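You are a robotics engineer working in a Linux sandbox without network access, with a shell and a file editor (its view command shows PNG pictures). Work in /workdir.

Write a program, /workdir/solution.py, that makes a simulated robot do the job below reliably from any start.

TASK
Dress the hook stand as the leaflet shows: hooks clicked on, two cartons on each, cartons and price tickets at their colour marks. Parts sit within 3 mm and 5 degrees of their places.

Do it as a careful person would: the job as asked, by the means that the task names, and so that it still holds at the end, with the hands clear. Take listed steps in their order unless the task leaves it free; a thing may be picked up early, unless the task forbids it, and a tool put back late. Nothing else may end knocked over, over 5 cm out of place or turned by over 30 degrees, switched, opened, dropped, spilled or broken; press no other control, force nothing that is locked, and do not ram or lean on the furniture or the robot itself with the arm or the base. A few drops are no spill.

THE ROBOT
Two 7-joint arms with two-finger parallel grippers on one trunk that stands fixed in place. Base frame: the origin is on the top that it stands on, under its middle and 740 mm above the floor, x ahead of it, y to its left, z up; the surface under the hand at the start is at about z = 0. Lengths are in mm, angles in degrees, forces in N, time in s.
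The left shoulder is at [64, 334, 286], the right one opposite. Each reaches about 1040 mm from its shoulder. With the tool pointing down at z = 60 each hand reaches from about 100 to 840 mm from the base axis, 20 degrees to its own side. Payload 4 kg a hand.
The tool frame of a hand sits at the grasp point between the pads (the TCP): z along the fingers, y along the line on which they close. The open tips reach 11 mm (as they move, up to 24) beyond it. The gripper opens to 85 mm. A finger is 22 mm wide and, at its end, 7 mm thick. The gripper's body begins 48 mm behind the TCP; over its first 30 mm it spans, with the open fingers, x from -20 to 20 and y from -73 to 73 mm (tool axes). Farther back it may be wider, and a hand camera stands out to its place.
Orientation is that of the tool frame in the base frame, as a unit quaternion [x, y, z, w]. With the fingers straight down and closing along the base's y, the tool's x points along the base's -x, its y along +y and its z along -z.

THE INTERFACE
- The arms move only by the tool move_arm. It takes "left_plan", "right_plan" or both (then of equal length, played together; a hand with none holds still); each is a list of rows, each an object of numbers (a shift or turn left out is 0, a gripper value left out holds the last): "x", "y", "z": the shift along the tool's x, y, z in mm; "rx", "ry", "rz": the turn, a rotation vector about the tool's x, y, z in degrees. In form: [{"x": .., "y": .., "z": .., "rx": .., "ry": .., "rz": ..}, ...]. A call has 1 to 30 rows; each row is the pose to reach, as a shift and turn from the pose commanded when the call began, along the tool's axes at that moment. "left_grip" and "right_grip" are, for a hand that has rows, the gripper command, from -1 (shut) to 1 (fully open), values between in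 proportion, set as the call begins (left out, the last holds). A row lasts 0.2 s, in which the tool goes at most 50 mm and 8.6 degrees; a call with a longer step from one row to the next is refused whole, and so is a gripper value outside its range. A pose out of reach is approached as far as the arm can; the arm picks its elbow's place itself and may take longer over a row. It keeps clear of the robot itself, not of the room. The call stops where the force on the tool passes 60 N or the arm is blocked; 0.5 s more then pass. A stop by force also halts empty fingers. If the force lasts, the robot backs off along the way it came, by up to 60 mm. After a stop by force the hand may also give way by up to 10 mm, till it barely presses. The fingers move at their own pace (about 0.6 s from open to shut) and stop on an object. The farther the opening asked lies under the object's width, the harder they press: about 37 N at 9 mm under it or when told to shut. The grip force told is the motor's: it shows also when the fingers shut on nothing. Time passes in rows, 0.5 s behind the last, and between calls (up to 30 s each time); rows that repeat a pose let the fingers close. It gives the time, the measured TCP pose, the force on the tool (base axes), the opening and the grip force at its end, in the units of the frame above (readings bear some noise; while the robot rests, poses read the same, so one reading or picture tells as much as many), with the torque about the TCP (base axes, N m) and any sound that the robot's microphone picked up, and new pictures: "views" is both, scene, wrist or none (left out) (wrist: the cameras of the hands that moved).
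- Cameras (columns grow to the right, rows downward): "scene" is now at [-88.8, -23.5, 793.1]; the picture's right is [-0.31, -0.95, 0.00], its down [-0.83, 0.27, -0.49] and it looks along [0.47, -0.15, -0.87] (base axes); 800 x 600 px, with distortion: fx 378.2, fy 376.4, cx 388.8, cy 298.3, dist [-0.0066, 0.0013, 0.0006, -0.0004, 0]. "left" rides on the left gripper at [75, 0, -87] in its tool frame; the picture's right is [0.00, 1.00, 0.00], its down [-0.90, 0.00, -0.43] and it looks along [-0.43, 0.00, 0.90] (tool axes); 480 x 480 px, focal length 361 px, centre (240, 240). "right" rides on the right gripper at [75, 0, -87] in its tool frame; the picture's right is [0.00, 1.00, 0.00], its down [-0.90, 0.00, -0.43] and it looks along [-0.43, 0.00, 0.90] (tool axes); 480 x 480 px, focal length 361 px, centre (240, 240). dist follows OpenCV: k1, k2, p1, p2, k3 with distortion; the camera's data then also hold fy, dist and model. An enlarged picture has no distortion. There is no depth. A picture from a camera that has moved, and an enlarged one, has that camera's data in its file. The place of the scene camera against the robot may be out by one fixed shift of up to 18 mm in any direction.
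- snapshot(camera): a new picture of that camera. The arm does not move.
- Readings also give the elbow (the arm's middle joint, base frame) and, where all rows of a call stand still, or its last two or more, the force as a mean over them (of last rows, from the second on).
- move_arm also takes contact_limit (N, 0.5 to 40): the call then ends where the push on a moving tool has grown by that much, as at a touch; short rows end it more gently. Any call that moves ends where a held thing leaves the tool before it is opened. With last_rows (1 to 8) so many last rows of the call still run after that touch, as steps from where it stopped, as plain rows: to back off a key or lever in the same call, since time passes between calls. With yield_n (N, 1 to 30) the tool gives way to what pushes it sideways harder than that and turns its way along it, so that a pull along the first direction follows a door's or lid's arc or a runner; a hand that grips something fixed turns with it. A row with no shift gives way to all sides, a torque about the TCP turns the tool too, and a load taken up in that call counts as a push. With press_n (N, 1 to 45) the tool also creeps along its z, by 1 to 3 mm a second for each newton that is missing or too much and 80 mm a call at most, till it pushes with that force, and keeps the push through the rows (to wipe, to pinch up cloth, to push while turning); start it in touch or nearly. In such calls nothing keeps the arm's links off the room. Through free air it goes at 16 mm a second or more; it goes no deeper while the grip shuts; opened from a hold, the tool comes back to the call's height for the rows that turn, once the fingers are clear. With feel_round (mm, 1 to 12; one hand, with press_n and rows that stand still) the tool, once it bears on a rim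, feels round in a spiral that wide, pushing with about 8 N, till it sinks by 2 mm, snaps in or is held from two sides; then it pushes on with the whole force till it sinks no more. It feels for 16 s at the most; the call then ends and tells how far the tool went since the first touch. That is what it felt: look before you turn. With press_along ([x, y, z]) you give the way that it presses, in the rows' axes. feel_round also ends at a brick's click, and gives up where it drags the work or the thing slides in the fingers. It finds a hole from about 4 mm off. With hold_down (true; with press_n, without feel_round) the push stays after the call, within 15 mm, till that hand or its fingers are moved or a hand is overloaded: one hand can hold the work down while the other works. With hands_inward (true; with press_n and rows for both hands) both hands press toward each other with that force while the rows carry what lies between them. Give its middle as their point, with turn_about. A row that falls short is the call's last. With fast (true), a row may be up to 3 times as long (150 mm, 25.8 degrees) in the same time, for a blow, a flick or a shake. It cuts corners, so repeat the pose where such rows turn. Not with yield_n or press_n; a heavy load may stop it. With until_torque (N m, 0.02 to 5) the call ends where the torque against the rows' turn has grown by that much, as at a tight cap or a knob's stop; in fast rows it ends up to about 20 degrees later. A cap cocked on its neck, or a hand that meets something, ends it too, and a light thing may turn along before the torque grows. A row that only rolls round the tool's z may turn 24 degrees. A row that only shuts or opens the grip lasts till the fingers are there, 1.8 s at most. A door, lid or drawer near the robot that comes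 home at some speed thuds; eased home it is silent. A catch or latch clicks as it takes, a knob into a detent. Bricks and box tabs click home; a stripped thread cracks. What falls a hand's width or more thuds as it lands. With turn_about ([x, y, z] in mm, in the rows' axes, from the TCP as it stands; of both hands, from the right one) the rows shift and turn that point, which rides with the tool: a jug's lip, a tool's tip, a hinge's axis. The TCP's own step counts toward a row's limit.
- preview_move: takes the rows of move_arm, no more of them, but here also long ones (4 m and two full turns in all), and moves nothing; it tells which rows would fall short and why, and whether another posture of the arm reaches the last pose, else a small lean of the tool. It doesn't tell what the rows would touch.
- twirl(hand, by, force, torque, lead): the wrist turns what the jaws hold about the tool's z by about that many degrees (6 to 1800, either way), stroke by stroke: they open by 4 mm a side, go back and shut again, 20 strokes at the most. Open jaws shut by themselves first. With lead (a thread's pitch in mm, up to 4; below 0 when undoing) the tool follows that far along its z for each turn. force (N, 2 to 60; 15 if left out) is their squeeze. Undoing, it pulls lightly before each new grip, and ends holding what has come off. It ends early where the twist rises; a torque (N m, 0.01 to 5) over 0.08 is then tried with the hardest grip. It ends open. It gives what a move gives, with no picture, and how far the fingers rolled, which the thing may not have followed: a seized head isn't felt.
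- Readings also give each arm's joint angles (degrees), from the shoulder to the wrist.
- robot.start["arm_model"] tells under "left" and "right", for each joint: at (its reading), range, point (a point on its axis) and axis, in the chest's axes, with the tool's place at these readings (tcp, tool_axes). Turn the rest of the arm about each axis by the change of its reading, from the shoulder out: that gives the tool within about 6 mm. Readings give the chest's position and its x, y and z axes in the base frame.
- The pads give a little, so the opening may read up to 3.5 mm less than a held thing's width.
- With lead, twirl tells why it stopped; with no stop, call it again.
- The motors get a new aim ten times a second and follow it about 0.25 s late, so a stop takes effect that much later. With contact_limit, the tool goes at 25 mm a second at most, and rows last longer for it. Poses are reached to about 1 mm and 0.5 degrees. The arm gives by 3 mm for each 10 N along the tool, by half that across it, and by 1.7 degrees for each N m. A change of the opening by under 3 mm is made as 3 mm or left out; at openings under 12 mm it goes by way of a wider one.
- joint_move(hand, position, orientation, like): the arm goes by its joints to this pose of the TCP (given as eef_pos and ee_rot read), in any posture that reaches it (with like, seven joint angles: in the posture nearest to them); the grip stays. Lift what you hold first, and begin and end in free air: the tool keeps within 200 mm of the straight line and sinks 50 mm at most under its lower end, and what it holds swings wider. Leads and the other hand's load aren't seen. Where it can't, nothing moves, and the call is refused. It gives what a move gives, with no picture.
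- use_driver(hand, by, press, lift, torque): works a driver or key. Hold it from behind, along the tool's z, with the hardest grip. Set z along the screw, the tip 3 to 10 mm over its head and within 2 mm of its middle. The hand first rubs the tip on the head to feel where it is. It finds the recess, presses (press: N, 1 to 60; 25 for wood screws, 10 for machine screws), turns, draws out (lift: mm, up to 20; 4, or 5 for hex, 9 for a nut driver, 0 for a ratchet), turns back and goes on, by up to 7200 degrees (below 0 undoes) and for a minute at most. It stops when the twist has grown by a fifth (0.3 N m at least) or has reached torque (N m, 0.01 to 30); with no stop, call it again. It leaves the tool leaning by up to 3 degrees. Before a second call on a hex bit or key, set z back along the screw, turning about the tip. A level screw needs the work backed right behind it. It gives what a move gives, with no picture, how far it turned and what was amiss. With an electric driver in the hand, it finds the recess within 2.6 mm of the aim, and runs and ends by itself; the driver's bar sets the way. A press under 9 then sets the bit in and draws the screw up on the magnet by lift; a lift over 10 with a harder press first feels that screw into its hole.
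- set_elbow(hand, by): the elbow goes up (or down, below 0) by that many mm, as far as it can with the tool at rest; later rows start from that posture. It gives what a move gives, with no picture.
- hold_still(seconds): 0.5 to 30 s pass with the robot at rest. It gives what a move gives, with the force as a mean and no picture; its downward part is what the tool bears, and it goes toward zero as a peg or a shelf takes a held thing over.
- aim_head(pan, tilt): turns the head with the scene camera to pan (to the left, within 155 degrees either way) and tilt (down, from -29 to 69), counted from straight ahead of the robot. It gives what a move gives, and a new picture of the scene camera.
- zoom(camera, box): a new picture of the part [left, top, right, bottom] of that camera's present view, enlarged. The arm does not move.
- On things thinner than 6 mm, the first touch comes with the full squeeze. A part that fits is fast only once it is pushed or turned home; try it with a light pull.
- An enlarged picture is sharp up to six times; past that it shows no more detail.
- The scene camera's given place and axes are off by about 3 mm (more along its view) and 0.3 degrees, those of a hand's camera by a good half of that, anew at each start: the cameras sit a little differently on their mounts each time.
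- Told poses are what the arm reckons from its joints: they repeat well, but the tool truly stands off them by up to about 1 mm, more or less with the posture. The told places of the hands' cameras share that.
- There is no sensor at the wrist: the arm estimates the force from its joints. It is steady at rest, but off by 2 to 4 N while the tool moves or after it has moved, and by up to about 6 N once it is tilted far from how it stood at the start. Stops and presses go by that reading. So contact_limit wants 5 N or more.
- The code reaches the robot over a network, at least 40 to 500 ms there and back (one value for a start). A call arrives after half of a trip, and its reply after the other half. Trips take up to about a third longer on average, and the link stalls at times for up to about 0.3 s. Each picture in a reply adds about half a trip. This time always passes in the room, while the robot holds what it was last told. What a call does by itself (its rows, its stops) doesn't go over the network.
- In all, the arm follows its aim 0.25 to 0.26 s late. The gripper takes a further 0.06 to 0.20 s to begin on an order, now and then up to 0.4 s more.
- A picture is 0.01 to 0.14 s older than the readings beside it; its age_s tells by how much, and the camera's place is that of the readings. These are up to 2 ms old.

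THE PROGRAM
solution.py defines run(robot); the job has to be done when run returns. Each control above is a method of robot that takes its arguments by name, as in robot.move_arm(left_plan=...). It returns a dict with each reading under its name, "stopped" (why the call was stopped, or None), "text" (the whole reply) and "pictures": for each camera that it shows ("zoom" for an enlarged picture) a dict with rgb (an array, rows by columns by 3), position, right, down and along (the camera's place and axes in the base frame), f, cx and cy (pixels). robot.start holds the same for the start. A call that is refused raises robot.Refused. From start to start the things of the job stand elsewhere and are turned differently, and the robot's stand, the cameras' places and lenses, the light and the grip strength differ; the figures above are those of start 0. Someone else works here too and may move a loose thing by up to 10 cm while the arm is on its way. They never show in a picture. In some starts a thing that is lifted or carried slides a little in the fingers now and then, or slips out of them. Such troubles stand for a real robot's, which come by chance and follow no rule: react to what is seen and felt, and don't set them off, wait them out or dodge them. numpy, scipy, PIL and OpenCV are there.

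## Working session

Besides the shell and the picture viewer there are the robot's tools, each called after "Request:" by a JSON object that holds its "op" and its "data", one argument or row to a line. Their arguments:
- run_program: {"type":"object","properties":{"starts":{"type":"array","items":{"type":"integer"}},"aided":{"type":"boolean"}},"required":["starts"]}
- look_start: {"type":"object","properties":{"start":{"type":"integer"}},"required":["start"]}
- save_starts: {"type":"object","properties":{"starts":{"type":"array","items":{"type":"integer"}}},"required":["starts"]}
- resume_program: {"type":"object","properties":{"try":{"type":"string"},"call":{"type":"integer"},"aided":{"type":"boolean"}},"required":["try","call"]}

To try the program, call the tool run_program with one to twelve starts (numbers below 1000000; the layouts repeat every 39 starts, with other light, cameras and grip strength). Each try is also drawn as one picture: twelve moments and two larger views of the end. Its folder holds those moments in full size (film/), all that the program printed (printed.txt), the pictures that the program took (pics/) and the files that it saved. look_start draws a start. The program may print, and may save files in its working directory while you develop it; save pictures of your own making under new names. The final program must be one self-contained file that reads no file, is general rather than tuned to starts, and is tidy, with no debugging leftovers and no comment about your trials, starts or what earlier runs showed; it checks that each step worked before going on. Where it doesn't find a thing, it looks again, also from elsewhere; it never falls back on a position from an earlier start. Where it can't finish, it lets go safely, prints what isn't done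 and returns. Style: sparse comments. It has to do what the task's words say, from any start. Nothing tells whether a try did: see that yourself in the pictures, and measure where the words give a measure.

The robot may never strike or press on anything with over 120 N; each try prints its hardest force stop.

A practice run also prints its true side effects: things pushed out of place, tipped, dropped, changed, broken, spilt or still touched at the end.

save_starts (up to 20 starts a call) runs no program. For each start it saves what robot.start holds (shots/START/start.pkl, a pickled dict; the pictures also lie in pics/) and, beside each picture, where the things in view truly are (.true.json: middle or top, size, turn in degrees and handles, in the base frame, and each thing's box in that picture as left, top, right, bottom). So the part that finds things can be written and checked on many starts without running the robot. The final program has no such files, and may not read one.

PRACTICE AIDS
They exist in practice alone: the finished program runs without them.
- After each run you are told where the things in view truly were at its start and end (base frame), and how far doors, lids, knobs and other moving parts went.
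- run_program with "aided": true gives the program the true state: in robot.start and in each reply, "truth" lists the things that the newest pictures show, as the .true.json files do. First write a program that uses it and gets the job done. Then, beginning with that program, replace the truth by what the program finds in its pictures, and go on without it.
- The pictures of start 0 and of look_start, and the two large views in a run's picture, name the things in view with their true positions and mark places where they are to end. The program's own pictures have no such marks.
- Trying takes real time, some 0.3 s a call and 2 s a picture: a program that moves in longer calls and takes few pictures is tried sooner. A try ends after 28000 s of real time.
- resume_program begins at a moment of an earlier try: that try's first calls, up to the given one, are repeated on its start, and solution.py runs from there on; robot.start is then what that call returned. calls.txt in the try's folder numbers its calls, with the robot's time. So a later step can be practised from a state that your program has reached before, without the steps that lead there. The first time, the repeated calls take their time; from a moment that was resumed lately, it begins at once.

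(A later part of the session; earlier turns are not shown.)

```bash
cd /workdir && cat src/b_sight.py src/c_arm.py
```

```text
# ---------------------------------------------------------------- seeing

# Direction of each paint in log-chroma, counted from the table's colour, and how far out it begins.
HUES = {"red": (2, 0.18), "green": (-162, 0.15), "blue": (122, 0.36), "yellow": (-80, 0.28)}
GAMMA = 2.2
NOTHING = Boxes([])
CORNERS = np.array(list(itertools.product((-1, 1), repeat=3)), float)
Fit = namedtuple("Fit", "X support seen fill")


def ramp(value, low, high):
    return np.clip((value - low) / (high - low), 0, 1)


def camera_of(picture):
    axes = np.stack([picture["right"], picture["down"], picture["along"]], 1)
    return frame(picture["position"], Rotation.from_matrix(axes).as_matrix())


def twist(d):
    return frame(d[:3], Rotation.from_rotvec(d[3:6], degrees=True).as_matrix())


def sample(image, uv):
    flat = (uv.reshape(len(uv), -1, 2) - 0.5).astype(np.float32)
    return cv2.remap(image, flat, None, cv2.INTER_LINEAR).reshape(uv.shape[:-1] + image.shape[2:])


class View:
    """A picture with its camera's pose, the paints in it and the hand that hides part of it."""

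    def __init__(self, picture, camera, balance=None, hand=np.zeros((0, 4))):
        self.camera, self.hand = camera, hand
        self.focal = np.array([picture["f"], picture.get("fy", picture["f"])], float)
        self.centre = np.array([picture["cx"], picture["cy"]], float)
        self.rgb = picture["rgb"].astype(np.float32)
        if picture.get("dist") is not None:
            K = np.array([[self.focal[0], 0, self.centre[0]], [0, self.focal[1], self.centre[1]], [0, 0, 1]])
            self.rgb = cv2.undistort(self.rgb, K, np.array(picture["dist"], float))
        self.size = np.array(self.rgb.shape[1::-1])
        r, g, b = cv2.split(np.log(cv2.GaussianBlur(self.rgb, (0, 0), 0.8) + 4))
        tones = np.dstack([r - g, b - g, g])
        self.balance = self.table_tone(tones) if balance is None else balance
        self.u, self.v, self.light = cv2.split(tones - self.balance)
        self.paints = {}

    def table_tone(self, tones):
        """The commonest tone on the top round the robot."""
        rows, columns = np.mgrid[0:self.size[1]:4, 0:self.size[0]:4].reshape(2, -1)
        x, y, _ = self.ground(np.stack([columns, rows], 1)).T
        tones = tones[rows, columns]
        tones = tones[(np.abs(x - 150) < 300) & (np.abs(y) < 800) & (tones[:, 2] > math.log(60))]
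        counts, us, vs = np.histogram2d(tones[:, 0], tones[:, 1], bins=100, range=[[-1, 1], [-1, 1]])
        i, j = np.unravel_index(cv2.GaussianBlur(counts, (0, 0), 1).argmax(), counts.shape)
        near = np.hypot(tones[:, 0] - us[i] - 0.01, tones[:, 1] - vs[j] - 0.01) < 0.05
        return np.median(tones[near], axis=0)

    def toward(self, angle):
        c, s = math.cos(math.radians(angle)), math.sin(math.radians(angle))
        return self.u * c + self.v * s, np.abs(self.v * c - self.u * s)

    def paint(self, name):
        if name not in self.paints:
            if name in HUES:
                along, across = self.toward(HUES[name][0])
                share = ramp(along - 1.2 * across, HUES[name][1] - 0.1, HUES[name][1] + 0.06)
            elif name == "stand":
                share = 1 - self.paint("table")
            else:
                along, across = self.toward(112)
                if name == "table":
                    share = ramp(along, 0.08, 0.04) * ramp(along, -0.24, -0.16) * ramp(across, 0.09, 0.05)
                else:
                    share = ramp(along, 0.04, 0.09) * ramp(along, 0.4, 0.3) * ramp(across, 0.13, 0.08)
                share = share * ramp(self.light, -1.5, -1.1)
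            self.paints[name] = share.astype(np.float32)
        return self.paints[name]

    def body(self, paint):
        """What may be a thing of this paint; at a glancing angle blue looks grey."""
        return np.maximum(self.paint(paint), 0.7 * self.paint("metal")) if paint == "blue" else self.paint(paint)

    @property
    def eye(self):
        return self.camera[:3, 3]

    def project(self, points):
        local = (points - self.eye) @ self.camera[:3, :3]
        depth = np.maximum(local[..., 2], 1.0)
        return self.centre + self.focal * local[..., :2] / depth[..., None], depth

    def ground(self, uv, z=0.0):
        flat = (uv - self.centre) / self.focal
        ray = flat @ self.camera[:3, :2].T + self.camera[:3, 2]
        return self.eye + ray * ((z - self.eye[2]) / np.minimum(ray[..., 2:], -1e-3))

    def shows(self, points, blocks=NOTHING, border=6):
        """Which points lie in the picture with neither the hand nor a block before them."""
        uv, depth = self.project(points)
        ok = np.all((uv > border) & (uv < self.size - border), axis=1) & (depth > 20)
        ok[ok] = ~blocks.crossed(self.eye, points[ok], 0.995, -0.4)
        way, balls = points[ok] - self.eye, self.hand[:, :3] - self.eye
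        nearest = np.clip(balls @ unit(way).T, 0, np.linalg.norm(way, axis=1))
        miss = (balls ** 2).sum(1)[:, None] - 2 * nearest * (balls @ unit(way).T) + nearest ** 2
        ok[ok] = ~(miss < (self.hand[:, 3:] + 0.6) ** 2).any(0)
        return ok

    def outline(self, boxes, wire=None):
        """Polygons in the picture that together cover these boxes and this wire."""
        polygons = []
        for F, half in boxes:
            uv, depth = self.project(carry(F, CORNERS * half))
            if depth.min() > 20:
                polygons.append(cv2.convexHull(uv.astype(np.float32))[:, 0])
        if wire is not None:
            aside = WIRE * unit(np.cross(np.gradient(wire, axis=0), wire - self.eye))
            polygons.append(self.project(np.vstack([wire + aside, (wire - aside)[::-1]]))[0])
        return polygons

    def mask(self, polygons, corner=(0, 0), size=None):
        image = np.zeros(tuple((self.size if size is None else size)[::-1]), np.uint8)
        for polygon in polygons:
            cv2.fillPoly(image, [np.int32(np.clip(polygon - corner - 0.5, -9000, 9000) * 16)], 1, shift=4)
        return image

    def edges(self, shape, X, paint, reach, blocks):
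        """For each visible point on the shape's edges, the picture's edges within `reach` mm across it."""
        eye = carry(inv(X), self.eye)
        sight = unit(shape.points - eye)
        facing = [(face * sight).sum(1) < -0.04 for face in (shape.face_a, shape.face_b)]
        aside = unit(np.cross(shape.along, sight))
        corner, crease = shape.face_a + shape.face_b, facing[0] & facing[1]
        aside *= np.sign(shape.side + (corner * aside).sum(1))[:, None]
        keep = (facing[0] | facing[1] | (shape.side != 0)) & (np.abs((shape.along * sight).sum(1)) < 0.95)
        keep[keep] = ~shape.drawn.crossed(eye, shape.points[keep], 0.997, -0.3)
        keep[keep] = self.shows(carry(X, shape.points[keep]), blocks)
        if keep.sum() < 4:
            return None
        outer = ~crease[keep] & ~shape.drawn.crossed(eye, (shape.points + 1.2 * aside)[keep], 9.0)
        points = shape.points + shape.radius[:, None] * (np.where(crease[:, None], unit(corner), aside) - corner)
        P, along, aside = carry(X, points[keep]), shape.along[keep] @ X[:3, :3].T, aside[keep] @ X[:3, :3].T
        uv = self.project(P)[0]
        tangent = unit(self.project(P + along)[0] - uv)
        normal = tangent[:, ::-1] * (-1, 1)
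        scale = ((self.project(P + aside)[0] - uv) * normal).sum(1)
        normal, scale = normal * np.sign(scale)[:, None], np.abs(scale)
        n = math.ceil(2 * (reach * np.median(scale) + 1)) + 5
        steps = np.arange(-n, n + 1) / 2
        taps = uv[:, None] + steps[:, None] * normal[:, None]
        colour = sum(sample(self.rgb, taps + t * tangent[:, None]) for t in (-1.3, 0, 1.3)) / 3
        colour = colour.mean((1, 2), keepdims=True).clip(20) ** (1 - GAMMA) * colour ** GAMMA / GAMMA
        slope = np.sqrt(((colour[:, 6:-2] - colour[:, 2:-6]) ** 2).mean(2))
        table = sample(self.paint("table"), taps)
        onto_table = table[:, 8:] * (1 - table[:, :-8])
        if paint in HUES:
            own, body = sample(self.paint(paint), taps), sample(self.body(paint), taps)
            leaves = np.max([own[:, :-8] * (1 - own[:, 8:]), body[:, :-8] - body[:, 8:], 0.7 * onto_table], axis=0)
            gate = np.where(outer[:, None], leaves, 0.5 * body[:, :-8] * body[:, 8:])
        else:
            gate = np.where(outer[:, None], 0.5 * (1 - table[:, :-8] * table[:, 8:] * 0.6 + onto_table), 0.5)
        left, middle, right = slope[:, :-2], slope[:, 1:-1], slope[:, 2:]
        strength = ((middle > left) & (middle >= right)) * ramp(middle, 3, 7) * middle / (middle + 10) * gate[:, 1:-1]
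        offset = steps[5:-5] + 0.25 * np.clip((right - left) / np.maximum(2 * middle - left - right, 1e-3), -1, 1)
        best = np.argsort(-strength, axis=1)[:, :5]
        offset, strength = (np.take_along_axis(a, best, 1) for a in (offset, strength))
        return P, aside, offset / scale[:, None], strength, np.hypot(0.35 / scale, 0.25 + 0.5 * crease[keep]), outer

    def fill(self, shape, X, paint, blocks):
        """Own paint less bare table over the shape's visible faces."""
        points = carry(X, shape.inner)
        points = points[self.shows(points, blocks)]
        if not len(points):
            return np.zeros(0)
        uv = self.project(points)[0]
        return sample(self.body(paint), uv) - sample(self.paint("table"), uv)


def levers(F, points, ways):
    """How far the points go along their ways for each mm and degree of a twist in the frame F."""
    return np.hstack([ways @ F[:3, :3], np.radians(np.cross(points - F[:3, 3], ways) @ F[:3, :3])])


def fit(shape, paint, X, views, spread, reach=5.0, about=None, blocks=NOTHING, mount=None):
    """The pose near X (within `spread`, as a twist in the frame `about`) that lays the shape's edges on
    those in the views. With `mount`, the spread of the camera's seat, the views' cameras are set right too."""
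    F = frame(carry(X, shape.middle)) if about is None else about
    prior = 1 / np.array([*spread, *(mount or ())], float) ** 2
    total, start, cameras = np.zeros(len(prior)), X, [view.camera for view in views]
    while True:
        found = [(view, view.edges(shape, X, paint, max(reach, 2.0), blocks)) for view in views]
        found = [(view, e) for view, e in found if e is not None]
        if not found:
            return Fit(X, 0.0, 0, 0.0)
        offset, strength, noise, outer = (np.concatenate([e[i] for _, e in found]) for i in range(2, 6))
        if reach < 0.6:
            break
        J = np.vstack([np.hstack([levers(F, *e[:2])] + [-levers(view.camera, *e[:2])] * bool(mount))
                       for view, e in found])
        share = min(1.0, 40 * len(found) / len(J))
        step = np.zeros(len(prior))
        for width in (0.8, 0.7, 0.6, 0.5, 0.45):
            sigma = np.hypot(width * reach, noise)
            pull = strength * np.exp(-0.5 * ((offset - (J @ step)[:, None]) / sigma[:, None]) ** 2)
            mass = pull.sum(1)
            weight = share * mass / (mass + 0.25) / np.hypot(0.25 * reach, noise) ** 2
            target = (pull * offset).sum(1) / (mass + 1e-9)
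            step = np.linalg.solve(J.T @ (J * weight[:, None]) + np.diag(prior), J.T @ (weight * target) - prior * total)
        total += step
        X = F @ twist(total) @ inv(F) @ start
        if mount:
            for view, camera in zip(views, cameras):
                view.camera = camera @ twist(total[6:])
        reach *= 0.55
    met = ((strength > 0.2) & (np.abs(offset) < 0.4 + 2 * noise[:, None])).any(1)
    fill = np.concatenate([view.fill(shape, X, paint, blocks) for view, _ in found])
    return Fit(X, met[outer].sum() / max(outer.sum(), 8), int(outer.sum()), fill.mean() if len(fill) else 0.0)


def match(shape, paint, view, poses, radius, hidden=0.0, count=3):
    """Slide each pose's silhouette over the paint, up to `radius` mm each way; the best poses first."""
    scale = view.focal[0] / view.project(carry(poses[0], shape.middle))[1]
    slack, span = max(1, round(2.2 * scale)), int(radius * scale) + 1
    inner, outer = (cv2.getStructuringElement(cv2.MORPH_ELLIPSE, (2 * n * slack + 1,) * 2) for n in (1, 3))
    body = (view.body(paint) - view.paint("table")) * (1 - hidden)
    evidence = np.dstack([0.3 * body + 0.7 * cv2.dilate(body, inner), view.paint(paint) * (1 - hidden)])
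    results = []
    for X in poses:
        polygons = view.outline(shape.drawn.at(X), None if shape.wire is None else carry(X, shape.wire))
        middle = carry(X, shape.middle)
        uv, depth = view.project(middle)
        if not polygons or depth < 60:
            continue
        corners = np.vstack(polygons)
        low = np.floor(corners.min(0)).astype(int) - 3 * slack - 1
        size = np.ceil(corners.max(0)).astype(int) + 3 * slack + 2 - low
        if size.max() > 900:
            continue
        inside = view.mask(polygons, low, size)
        ring = cv2.dilate(inside, outer) - cv2.dilate(inside, inner)
        stencil = np.dstack([inside / max(inside.sum(), 1), ring / -max(float(ring.sum()), 1)]).astype(np.float32)
        window = cv2.warpAffine(evidence, np.float32([[1, 0, span - low[0]], [0, 1, span - low[1]]]),
                                tuple(int(s) for s in size + 2 * span), flags=cv2.INTER_NEAREST)
        _, score, _, at = cv2.minMaxLoc(cv2.matchTemplate(window, stencil, cv2.TM_CCORR))
        results.append((score, moved(X, view.ground(uv + at - span, middle[2]) - middle)))
    best = []
    for score, X in sorted(results, key=lambda r: -r[0]):
        if len(best) < count and all(shape.differs(X, other) > 14 for _, other in best):
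            best.append((score, X))
    return best


def merit(result):
    return result.support + 0.5 * result.fill
# ---------------------------------------------------------------- moving

def paced(way, step, turn=8.0):
    """The way cut into equal rows, its first pose left out."""
    costs = [max(d / step, a / turn, 1e-6) for d, a in map(apart, way, way[1:])]
    marks = np.concatenate([[0], np.cumsum(costs)])
    places = np.interp(np.linspace(0, marks[-1], math.ceil(marks[-1]) + 1)[1:], marks, range(len(way)))
    return [between(way[int(s)], way[min(int(s) + 1, len(way) - 1)], s % 1) for s in places]


class Arm:
    """Sends one arm its rows, keeps track of its tool and takes its pictures."""

    def __init__(self, robot, side):
        self.robot, self.side = robot, side
        self.reach = Reach(robot.start["arm_model"][side], np.array(robot.start["chest position"]))
        self.seats, self.trim, self.mount, self.view = [], np.eye(4), CAMERA, None
        self.note(robot.start)
        self.aim = self.tool

    def note(self, reply):
        self.reply = reply
        self.tool = frame(self.read("eef_pos"), Rotation.from_quat(self.read("ee_rot")).as_matrix())
        self.gap = float(self.read("finger_gap"))

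    def read(self, name):
        return np.array(self.reply[f"{self.side}_{name}"], float)

    def heard(self, sound):
        return any(text.startswith("heard") and sound in text for text in self.reply["text"].splitlines())

    def develop(self):
        """The camera's place is told more finely than the tool's, so the tool is taken from it."""
        picture = self.reply["pictures"][self.side]
        camera = camera_of(picture)
        seat = inv(CAMERA) @ inv(self.tool) @ camera
        self.seats.append([*seat[:3, 3], *Rotation.from_matrix(seat[:3, :3]).as_rotvec(degrees=True)])
        self.mount = CAMERA @ twist(np.mean(self.seats, axis=0)) @ self.trim
        camera = camera @ self.trim
        self.aim = self.tool = camera @ inv(self.mount)
        self.view = View(picture, camera, self.view and self.view.balance, self.fingers_at(self.tool, self.gap))
        return self.view

    @staticmethod
    def fingers_at(tool, gap):
        balls = hand_balls(round(gap, 1))
        balls = balls[balls[:, 2] > -90]
        return np.column_stack([carry(tool, balls[:, :3]), balls[:, 3]])

    def foresee(self, tool):
        """The geometry of the view that the camera would have there."""
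        view = copy.copy(self.view)
        view.camera, view.hand = tool @ self.mount, self.fingers_at(tool, FULL_GAP)
        return view

    def look(self):
        self.note(self.robot.snapshot(camera=self.side) | {k: v for k, v in self.reply.items() if k != "pictures"})
        return self.develop()

    def go(self, *legs, step=45.0, opening=None, look=False, touch=None):
        """Go along the legs, each a pose or a way. Tells whether a touch of `touch` N ended the move."""
        rows = []
        for leg in legs:
            last = rows[-1] if rows else self.aim
            rows += rows[-1:] + paced([last, *np.reshape(leg, (-1, 4, 4))], step)
        rows += rows[-1:] * (look and touch is None)
        calls = math.ceil(len(rows) / 30)
        for n, chunk in enumerate(np.array_split(np.array(rows), calls), 1):
            order = {f"{self.side}_plan": [self.row(M) for M in chunk]}
            if opening is not None:
                order[f"{self.side}_grip"] = float(np.clip(2 * opening / FULL_GAP - 1, -1, 1))
            if touch is not None:
                order["contact_limit"] = touch
            if look and n == calls:
                order["views"] = "wrist"
            self.note(self.robot.move_arm(**order))
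            stopped = self.reply["stopped"]
            self.aim = self.tool if stopped else chunk[-1]
            if stopped and touch is not None and "as was asked" in stopped:
                return True
            if stopped:
                raise Trouble(stopped)
        if look:
            self.develop()
        return False

    def row(self, M):
        step = inv(self.aim) @ M
        values = [*step[:3, 3], *Rotation.from_matrix(step[:3, :3]).as_rotvec(degrees=True)]
        return dict(zip(("x", "y", "z", "rx", "ry", "rz"), map(float, values)))

    def fingers(self, opening):
        self.go(self.aim, opening=opening)

    def fold(self, M):
        """Go by the joints to this pose, with the elbow up."""
        self.note(self.robot.joint_move(
            hand=self.side, position=M[:3, 3].tolist(), orientation=Rotation.from_matrix(M[:3, :3]).as_quat().tolist(),
            like=self.reach.solve(M)[0][0].tolist()))
        self.aim = self.tool

    def sag(self):
        """How far the elbow stands from its highest place."""
        return np.linalg.norm(self.reach.solve(self.tool)[2][0] - self.read("elbow"))

    def lift_elbow(self):
        self.note(self.robot.set_elbow(hand=self.side, by=200))
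        self.aim = self.tool
```

```bash
cd /workdir && cat src/d_world.py
```

```text
# ---------------------------------------------------------------- what stands where

CELL = 20.0
GRID = np.stack(np.meshgrid(np.arange(-700, 900, CELL), np.arange(-1300, 1300, CELL), [0.0], indexing="ij"), -1)[:, :, 0]
RESTING = (10, 10, 0.7, 0.5, 0.5, 12)
HEAD_POLE = [box((-50, 50), (-48, 48), (0, 90)), box((-110, 82), (-30, 30), (80, 120)),
             box((-110, 22), (-25, 25), (115, 850))]


class Part:
    def __init__(self, shape, paint, last_seen):
        self.shape, self.paint, self.last_seen = shape, paint, last_seen
        self.X = self.on_stand = self.job = None
        self.range = math.inf

    def forget(self):
        self.last_seen = self.last_seen if self.X is None else self.middle
        self.X = self.on_stand = self.job = None

    @property
    def middle(self):
        return carry(self.X, self.shape.middle)

    def boxes(self):
        return self.shape.solid.at(self.X) + pocket(self.shape, self.X)


def pocket(shape, X):
    """The rack's pocket round the foot of a ticket that stands in it."""
    return POCKET.at(X) if shape is TICKET and X[2, 2] > 0.9 and abs(X[2, 3] - RACK_FLOOR) < 2.5 else []


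def find_stand(view, spots, blocks=NOTHING):
    """The stand, in any turn, with its middle near one of these spots."""
    hits = []
    for spot in spots:
        poses = [pose(*spot, 0, yaw) @ pose(-STAND.middle[0]) for yaw in range(0, 360, 15)]
        hits += match(STAND, "stand", view, poses, 70, count=2)
    hits = sorted(hits, key=lambda hit: -hit[0])[:8]
    fits = [fit(STAND, "stand", X, [view], (30, 30, 6, 0.3, 0.3, 12), 20, blocks=blocks) for _, X in hits]
    return max(fits, key=merit, default=Fit(None, 0.0, 0, 0.0))


class World:
    def __init__(self, stand, own_base, other_base):
        self.stand = stand
        self.parts = [Part(HOOK, "metal", stand[:3, 3]) for _ in STATIONS]
        self.parts += [Part(shape, colour, stand[:3, 3]) for shape in (CARTON, CARTON, TICKET) for colour in COLOURS]
        self.own_base = [box((-48, 48), (-48, 48), (0, 345), pose(*own_base[:2]))]
        self.robot = HEAD_POLE + [box((-48, 48), (-48, 48), (0, 170), pose(*other_base[:2])),
                                  box((-130, 55), (-95, 95), (170, 800), pose(*other_base[:2]))]
        self.bare = np.zeros(GRID.shape[:2], np.uint8)
        self.top, self.room, self.strangers = None, [], []

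    def known(self, without=()):
        return [part for part in self.parts if part.X is not None and part not in without]

    def things(self, without=()):
        return [b for part in self.known(without) for b in part.boxes()]

    def obstacles(self, without=()):
        fixed = self.robot + self.own_base + self.room + self.strangers
        return Boxes(STAND.solid.at(self.stand) + self.things(without) + fixed)

    def screens(self, without=()):
        """What may stand between a camera and a part."""
        seen = [b for part in self.known(without) for b in part.shape.drawn.at(part.X) + pocket(part.shape, part.X)]
        return seen + STAND.solid.at(self.stand) + HEAD_POLE + self.own_base

    def set_stand(self, S):
        self.stand = S
        for part in self.parts:
            if part.on_stand is not None:
                part.X = S @ part.on_stand

    def marks(self, views, S):
        """For each station, how much of each colour its mark shows, summed over the points in view; and their number."""
        shown, count = np.zeros((len(STATIONS), len(COLOURS))), np.zeros(len(STATIONS))
        blocks = Boxes(self.things() + STAND.solid.at(S))
        for view, (i, (F, half)) in itertools.product(views, enumerate(MARKS)):
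            points = carry(S @ F, [(x * half[0], y * half[1], 1) for x in (-0.5, 0.5) for y in np.linspace(-0.85, 0.85, 7)])
            uv = view.project(points[view.shows(points, blocks)])[0]
            if len(uv):
                shown[i] += [sample(view.paint(colour), uv).sum() for colour in COLOURS]
                count[i] += len(uv)
        return shown, count

    def depth_on_top(self, points):
        """How far inside the top's outline the points lie."""
        low, high = self.top
        return np.minimum(points[..., :2] - low, high - points[..., :2]).min(-1)

    def chart(self, view):
        """Note where this view shows bare table; from that, the top's outline and what else stands on it."""
        cells = GRID.reshape(-1, 3)
        uv, depth = view.project(cells)
        paint = cv2.blur(view.paint("table") * ramp(view.light, -0.9, -0.6), (7, 7))
        bare = view.shows(cells) & (depth < 1100) & (sample(paint, uv) > 0.93)
        self.bare |= bare.reshape(self.bare.shape)
        _, labels, stats, _ = cv2.connectedComponentsWithStats(
            cv2.morphologyEx(self.bare, cv2.MORPH_OPEN, np.ones((3, 3))), connectivity=4)
        top = np.isin(labels, 1 + np.flatnonzero(stats[1:, cv2.CC_STAT_AREA] > 60))
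        rows, columns = np.flatnonzero(top.sum(1) > 14), np.flatnonzero(top.sum(0) > 5)
        if not len(rows) or not len(columns):
            return
        low, high = GRID[rows[0], columns[0], :2] - CELL / 2, GRID[rows[-1], columns[-1], :2] + CELL / 2
        self.top = low, high
        far, tall = 3000, (-100, 2000)
        self.room = [box((-far, low[0]), (-far, far), tall), box((-far, far), (-far, low[1] - 170), tall),
                     box((-far, far), (high[1] + 170, far), tall)]
        unseen = (self.depth_on_top(GRID) > 0) & (self.bare == 0)
        explained = Boxes(STAND.solid.at(self.stand) + self.things() + self.robot + self.own_base)
        unseen &= ~explained.crossed(np.array([0, 0, 1e6]), cells, 1.0, 25.0).reshape(unseen.shape)
        unseen = cv2.morphologyEx(np.uint8(unseen), cv2.MORPH_OPEN, np.ones((5, 5)))
        self.strangers = []
        for x, row in zip(GRID[:, 0, 0], unseen):
            ends = GRID[0, :, 1][np.flatnonzero(np.diff(row, prepend=0))].reshape(-1, 2) - CELL / 2
            self.strangers += [box((x - CELL / 2, x + CELL / 2), ys, (0, 280)) for ys in ends]

    def measure(self, part, X, views, reach=6.0, spread=RESTING):
        blocks = Boxes(self.screens([part]) + pocket(part.shape, X))
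        return fit(part.shape, part.paint, X, views, spread, reach, blocks=blocks)

    def check(self, view, skip=()):
        """Measure anew the loose parts in this view, and forget those that have gone."""
        for part in self.known(skip):
            distance = np.linalg.norm(part.middle - view.eye)
            if part.on_stand is not None or distance > 600 or not view.shows(part.middle[None], border=0)[0]:
                continue
            result = self.measure(part, part.X, [view], 5.0)
            if is_sound(result, part.shape):
                if distance < min(part.range + 30, 350) or part.shape.differs(part.X, result.X) > 7:
                    part.X, part.range = result.X, distance
            elif result.seen > 25 and (result.fill < -0.4 or distance < 330 and result.support < 0.4):
                note("  lost", part.paint, six(part.X), np.round(result[1:], 2))
                part.forget()

    def search(self, views, skip=(), fallen=False):
        """Look in the last view for the parts whose places aren't known; each find must agree with all the views."""
        for paint in (*COLOURS, "metal"):
            wanted = [part for part in self.parts if part.paint == paint and part.X is None and part not in skip]
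            for spot in self.blobs(views[-1], paint, self.explained(views[-1], paint)) if wanted else ():
                hidden = self.explained(views[-1], paint) if wanted else None
                if hidden is None or sample(hidden, spot[None])[0] > 0.5:
                    continue
                kinds = {part.shape: part for part in wanted}.values()
                found = [(result, part) for part in kinds for result in self.identify(views, part, spot, hidden, fallen)]
                if found:
                    result, part = max(found, key=lambda pair: merit(pair[0]) + 0.08 * (pair[0].X[2, 2] > 0.9))
                    part.X, part.range = result.X, np.linalg.norm(result.X[:3, 3] - views[-1].eye)
                    wanted.remove(part)
                    note("  found", len(part.shape.points), paint, six(part.X), np.round(result[1:], 2))

    def explained(self, view, paint):
        """The pixels whose paint is accounted for by known things."""
        boxes = [b for part in self.known() if paint in ("metal", part.paint) for b in part.shape.solid.at(part.X)]
        if paint == "metal":
            boxes += STAND.solid.at(self.stand) + HEAD_POLE[:2] + self.own_base
        else:
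            boxes += Boxes(MARKS).at(self.stand)
        return cv2.dilate(view.mask(view.outline(boxes)), np.ones((7, 7))).astype(np.float32)

    def blobs(self, view, paint, hidden):
        """Patches of this paint that could be a part on the table: their middles, the plainest first."""
        patches = np.uint8(view.paint(paint) * (1 - hidden) > 0.5)
        _, _, stats, middles = cv2.connectedComponentsWithStats(cv2.morphologyEx(patches, cv2.MORPH_CLOSE, np.ones((5, 5))))
        spots = view.ground(middles[1:] + 0.5, 25.0)
        distance = np.linalg.norm(spots - view.eye, axis=1)
        area = stats[1:, cv2.CC_STAT_AREA] * (view.project(spots)[1] / view.focal[0]) ** 2
        ok = (area > 130) & (area < (3500 if paint == "metal" else 16000)) & (distance < 650) & (self.depth_on_top(spots) > -30)
        worth = np.minimum(area, 900) / distance ** 2 * np.where(view.shows(spots, border=30), 1, 0.1)
        return [middles[1 + i] + 0.5 for i in np.argsort(-worth) if ok[i]][:10]

    def identify(self, views, part, spot, hidden, fallen):
        """Resting poses in which the part may be the patch at this spot of the last view."""
        view, shape, poses = views[-1], part.shape, []
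        x, y, _ = carry(inv(self.stand), view.ground(spot, PLATE))
        floor = PLATE if -35 < x < 135 and abs(y) < 190 else 0.0
        rests = [raised(rest, floor) for rest in (shape.rests if fallen else shape.rests[:1])]
        if shape is TICKET and not floor:
            around = view.ground(spot, 25.0) + np.mgrid[-30:31:6, -30:31:6, -17:-16].reshape(3, -1).T
            if sample(view.paint("table"), view.project(around)[0]).mean() < 0.55:
                rests[0] = raised(rests[0], RACK_FLOOR)
        for rest in rests:
            x, y, _ = view.ground(spot, carry(rest, shape.middle)[2])
            upright = rest[2, 2] > 0.9
            poses += [pose(x, y, 0, yaw) @ rest for yaw in range(0, 360 // len(shape.twins) if upright else 360, 12)]
        for score, X in match(shape, part.paint, view, poses, 38, hidden, count=5):
            if score < 0.35:
                break
            X = self.measure(part, X, [view]).X
            near = [v for v in views if np.linalg.norm(v.eye - X[:3, 3]) < 620]
            if any(v.shows(carry(X, shape.hull)).mean() > 0.85 for v in near):
                result = self.measure(part, X, near, 4.0)
                if is_sound(result, shape):
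                    yield result


def is_sound(result, shape):
    if shape is HOOK:
        return result.support > 0.55 and merit(result) > 0.85 and result.seen > 90
    return result.support > 0.62 and merit(result) > 0.92 and result.seen > 40
```

```bash
cd /workdir && cat src/e_plan.py
```

```text
# ---------------------------------------------------------------- planning

Hold = namedtuple("Hold", "tool width cost")
Job = namedtuple("Job", "name shape paint goal near")
Plan = namedtuple("Plan", "worth part X hold opening spot")
LAYER = 100.0
TABLE = box((-3000, 3000), (-3000, 3000), (-100, 0))
RELEASE = {HOOK: 12.0, CARTON: 9.0, TICKET: 9.0}
HOOK_LET_GO = 12.0


def holds(shape, width, centre, depth, leans, best=None, turn=0.0):
    """Tool poses in a part's frame with the tips `depth` beyond the centre and the camera on either side."""
    balls, found = hand_balls(width + 6), []
    for lean, back in itertools.product(leans, (0, 1)):
        tool = pose(*centre, yaw=turn, pitch=lean, roll=180) @ pose(z=depth - tip_reach(width), yaw=180 * back)
        if shape.solid.clearance(carry(tool, balls[:, :3]), balls[:, 3]) > 1:
            found.append(Hold(tool, width, 0.0 if best is None else abs(lean - best) / 5 + 4 * back))
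    return found


ROUND = np.arange(-180, 180, 4.0)
FITTING = {HOOK: holds(HOOK, 30, (1.2, 0, 24), 3.7, np.arange(-5, 45, 2.5), 20),
           CARTON: holds(CARTON, 54, (1, 0, 60), 12, np.arange(15, 46, 2.5), 20),
           TICKET: holds(TICKET, 50, (0, 0, 31), 7.8, np.arange(17.5, 50, 2.5), 30)}
ANY = {HOOK: [*holds(HOOK, 30, (0, 0, 20), 4, ROUND), *holds(HOOK, 14.3, (0, 0, 22), 4, ROUND, turn=90)],
       CARTON: [*holds(CARTON, 54, (0, 0, 58), 12, ROUND), *holds(CARTON, 54, (0, 0, 50), 1, ROUND),
                *holds(CARTON, 22, (0, 0, 56), 12, ROUND, turn=90)],
       TICKET: [*holds(TICKET, 50, (0, 0, 31), 7.8, ROUND),
                *(hold for y in (-14, 0, 14) for hold in holds(TICKET, 3, (0, y, 32), 8, ROUND, turn=90))]}


def hanging(x, y):
    """A carton that hangs by its eye this far out on a seated hook."""
    top = carry(LOOP, (0, 0, WIRE))[2] + (x - LOOP[0, 3]) * math.tan(math.radians(WIRE_SLOPE))
    return pose(x, y, HOOK_SEAT + top - EYE_TOP)


def jobs_for(colours):
    """The leaflet's steps: each part's goal on the stand, and the pose from which it is fitted."""
    stations = list(zip(STATIONS, colours))
    jobs = [Job(f"hook at the {colour} mark", HOOK, "metal", pose(0, y, HOOK_SEAT), pose(0, y, HOOK_SEAT + 34))
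            for y, colour in stations]
    jobs += [Job(f"{row} {colour} carton", CARTON, colour, hanging(x, y), raised(hanging(HOOK_TIP + 16, y), 3.5))
             for x, row in zip(CARTON_X, ("back", "front")) for y, colour in stations]
    return jobs + [Job(f"{colour} ticket", TICKET, colour, pose(SLOT_X, y, PLATE), pose(SLOT_X, y, SLOT_TOP + 6))
                   for y, colour in stations]


def with_load(balls, shape, in_hand):
    return np.vstack([balls, np.column_stack([carry(in_hand, shape.hull), np.full(len(shape.hull), 2.0)])])


def lowest(tools, balls):
    return (carry(tools, balls[:, :3])[..., 2] - balls[:, 3]).min(-1)


def hover(tool, balls):
    """The tool straight above this pose, clear of the parts on the table."""
    return raised(tool, max(LAYER + 15 - lowest(tool, balls), 50))


class Planner:
    """Finds poses and ways that keep the arm, the hand and its load clear of everything known."""

    def __init__(self, reach, world, without=()):
        self.reach, self.world = reach, world
        self.obstacles = Boxes([*world.obstacles(without), TABLE])
        self.tall = Boxes(HEAD_POLE + world.room + world.strangers + STAND.solid.at(world.stand))

    def gap(self, tools, balls):
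        tools = np.reshape(tools, (-1, 4, 4))
        return min(self.obstacles.clearance(carry(tools, balls[:, :3]), balls[:, 3]),
                   self.tall.clearance(self.reach.links(tools), 50.0))

    def route(self, A, B, balls, loaded):
        """The lowest clear arc from A to B, above all that may stand on the table; with a load, not beyond the top."""
        ends = np.array([A, B])
        room = min(2.0, self.reach.room(ends) - 1)
        floor = min(LAYER + 5, lowest(ends, balls).min() - 3)
        inside = min(60.0, self.world.depth_on_top(ends[:, :3, 3]).min()) - 10
        tight = [self.gap(end, balls) - 2 for end in ends]
        options = itertools.product((0, 30, 70, 120, 180, 260), (0, 60, -60, 130, -130, 220, -220))
        best = None
        for rise, bulge in sorted(options, key=lambda o: o[0] + 0.4 * abs(o[1])):
            way = self.reach.arc(A, B, ends[:, 2, 3].max() + rise, 3.0, bulge)
            if self.reach.room(way) < room or lowest(way, balls).min() < floor:
                continue
            away = np.linalg.norm(way[:, None, :3, 3] - ends[:, :3, 3], axis=2)
            margins = np.minimum(20.0, (tight + 0.1 * away).min(1))
            if all(self.gap(M, balls) > margin for M, margin in zip(way, margins)):
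                if not loaded or self.world.depth_on_top(way[:, :3, 3]).min() > inside:
                    return way
                best = way if best is None else best
        return best

    def descent(self, tool, width, extras=(22, 16, 10)):
        """How easily (up to 8; impossible below 1) the hand comes down to this pose, and the opening for it."""
        best = -math.inf, 0.0
        for extra in extras:
            balls = hand_balls(min(width + extra, FULL_GAP))
            way = np.array([tool, *line(tool, hover(tool, balls), 15)])
            ease = min(self.reach.room(way) + 1, 8.0)
            if ease > 1:
                ease = min(ease, self.gap(way, balls))
            best = max(best, (ease * (0.8 + 0.2 * extra / extras[0]), width + extra))
            if ease > 5 or ease < -8:
                break
        return best

    def gate(self, job, tool):
        """The tool above the job's place, with the part clear of the whole stand."""
        return raised(self.world.stand @ job.near @ tool, RAIL_TOP + 25 - job.near[2, 3])

    def fitting(self, job, hold):
        """How easily the hand brings a part to its place and lets go."""
        S = self.world.stand
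        near, goal = S @ job.near @ hold.tool, raised(S @ job.goal @ hold.tool, HOOK_LET_GO * (job.shape is HOOK))
        way = np.array([self.gate(job, hold.tool), near, *line(near, goal, 20)])
        room = min(self.reach.room(way), 8.0)
        return room if room < 0 else min(room, 3 * self.gap(way, hand_balls(hold.width + RELEASE[job.shape])))

    def direct(self, part, X, job):
        """The best hold by which a part that lies at X goes straight to its place."""
        best = None
        for hold in sorted(FITTING[part.shape], key=lambda h: h.cost):
            if best is not None and best.worth > 24 - hold.cost:
                break
            for Y in (X @ twin for twin in part.shape.twins):
                ease, opening = self.descent(Y @ hold.tool, hold.width)
                fitting = self.fitting(job, hold) if ease > 2.5 else 0
                if fitting > 2 and (best is None or 2 * ease + fitting - hold.cost > best.worth):
                    best = Plan(2 * ease + fitting - hold.cost, part, Y, hold, opening, None)
        return best

    def free_spots(self, part):
        """Bare places with room round them, the handiest first."""
        world, cells = self.world, GRID[::2, ::2].reshape(-1, 3)
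        bare = cv2.erode(world.bare, np.ones((3, 3)))[::2, ::2].ravel() > 0
        out = np.linalg.norm((cells - self.reach.shoulder)[:, :2], axis=1)
        cells = cells[bare & (world.depth_on_top(cells) > 70) & (out > 250) & (out < 620)]
        things = Boxes(world.obstacles([part]))
        cost = [np.linalg.norm(cell - part.middle) / 15 + abs(np.linalg.norm((cell - self.reach.shoulder)[:2]) - 420) / 8
                - things.clearance(cell[None] + (0, 0, 30), 50.0) for cell in cells]
        return cells[np.argsort(cost)[:25]]

    def shifting(self, part, job):
        """A hold by which the part can be set down elsewhere, upright if that can be, and so be taken anew."""
        shape, takes = part.shape, []
        for hold in ANY[shape]:
            tool = part.X @ hold.tool
            if tool[2, 2] < -0.6 and self.reach.room(tool) > 0:
                takes.append((*self.descent(tool, hold.width), hold))
        takes = sorted((take for take in takes if take[0] > 1),
                       key=lambda take: -take[0] + 3 * (part.X @ take[2].tool)[2, 2])
        spots = self.free_spots(part) if takes else ()
        for rest in (rest for rest in shape.rests if rest[2, 2] > min(part.X[2, 2] + 0.5, 0.9)):
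            fits = [take for take in takes if (rest @ take[2].tool)[2, 2] < -0.6][:12]
            for (ease, opening, hold), cell in itertools.product(fits, spots):
                for yaw in (0, 25, -25, 180, 155, -155, 50, -50):
                    Y = pose(*cell, yaw + heading(self.world.stand)) @ rest
                    if self.descent(Y @ hold.tool, hold.width, (14,))[0] > min(ease, 5):
                        onward = self.direct(part, Y, job) if rest[2, 2] > 0.9 else None
                        if rest[2, 2] < 0.9 or onward is not None and onward.worth > 16:
                            return Plan(2 * ease - 14, part, part.X, hold, opening, Y)
        return None

    def plan(self, part, job):
        direct = self.direct(part, part.X, job)
        if direct is not None and direct.worth > 10:
            return direct
        return max((p for p in (direct, self.shifting(part, job)) if p), key=lambda p: p.worth, default=None)
```

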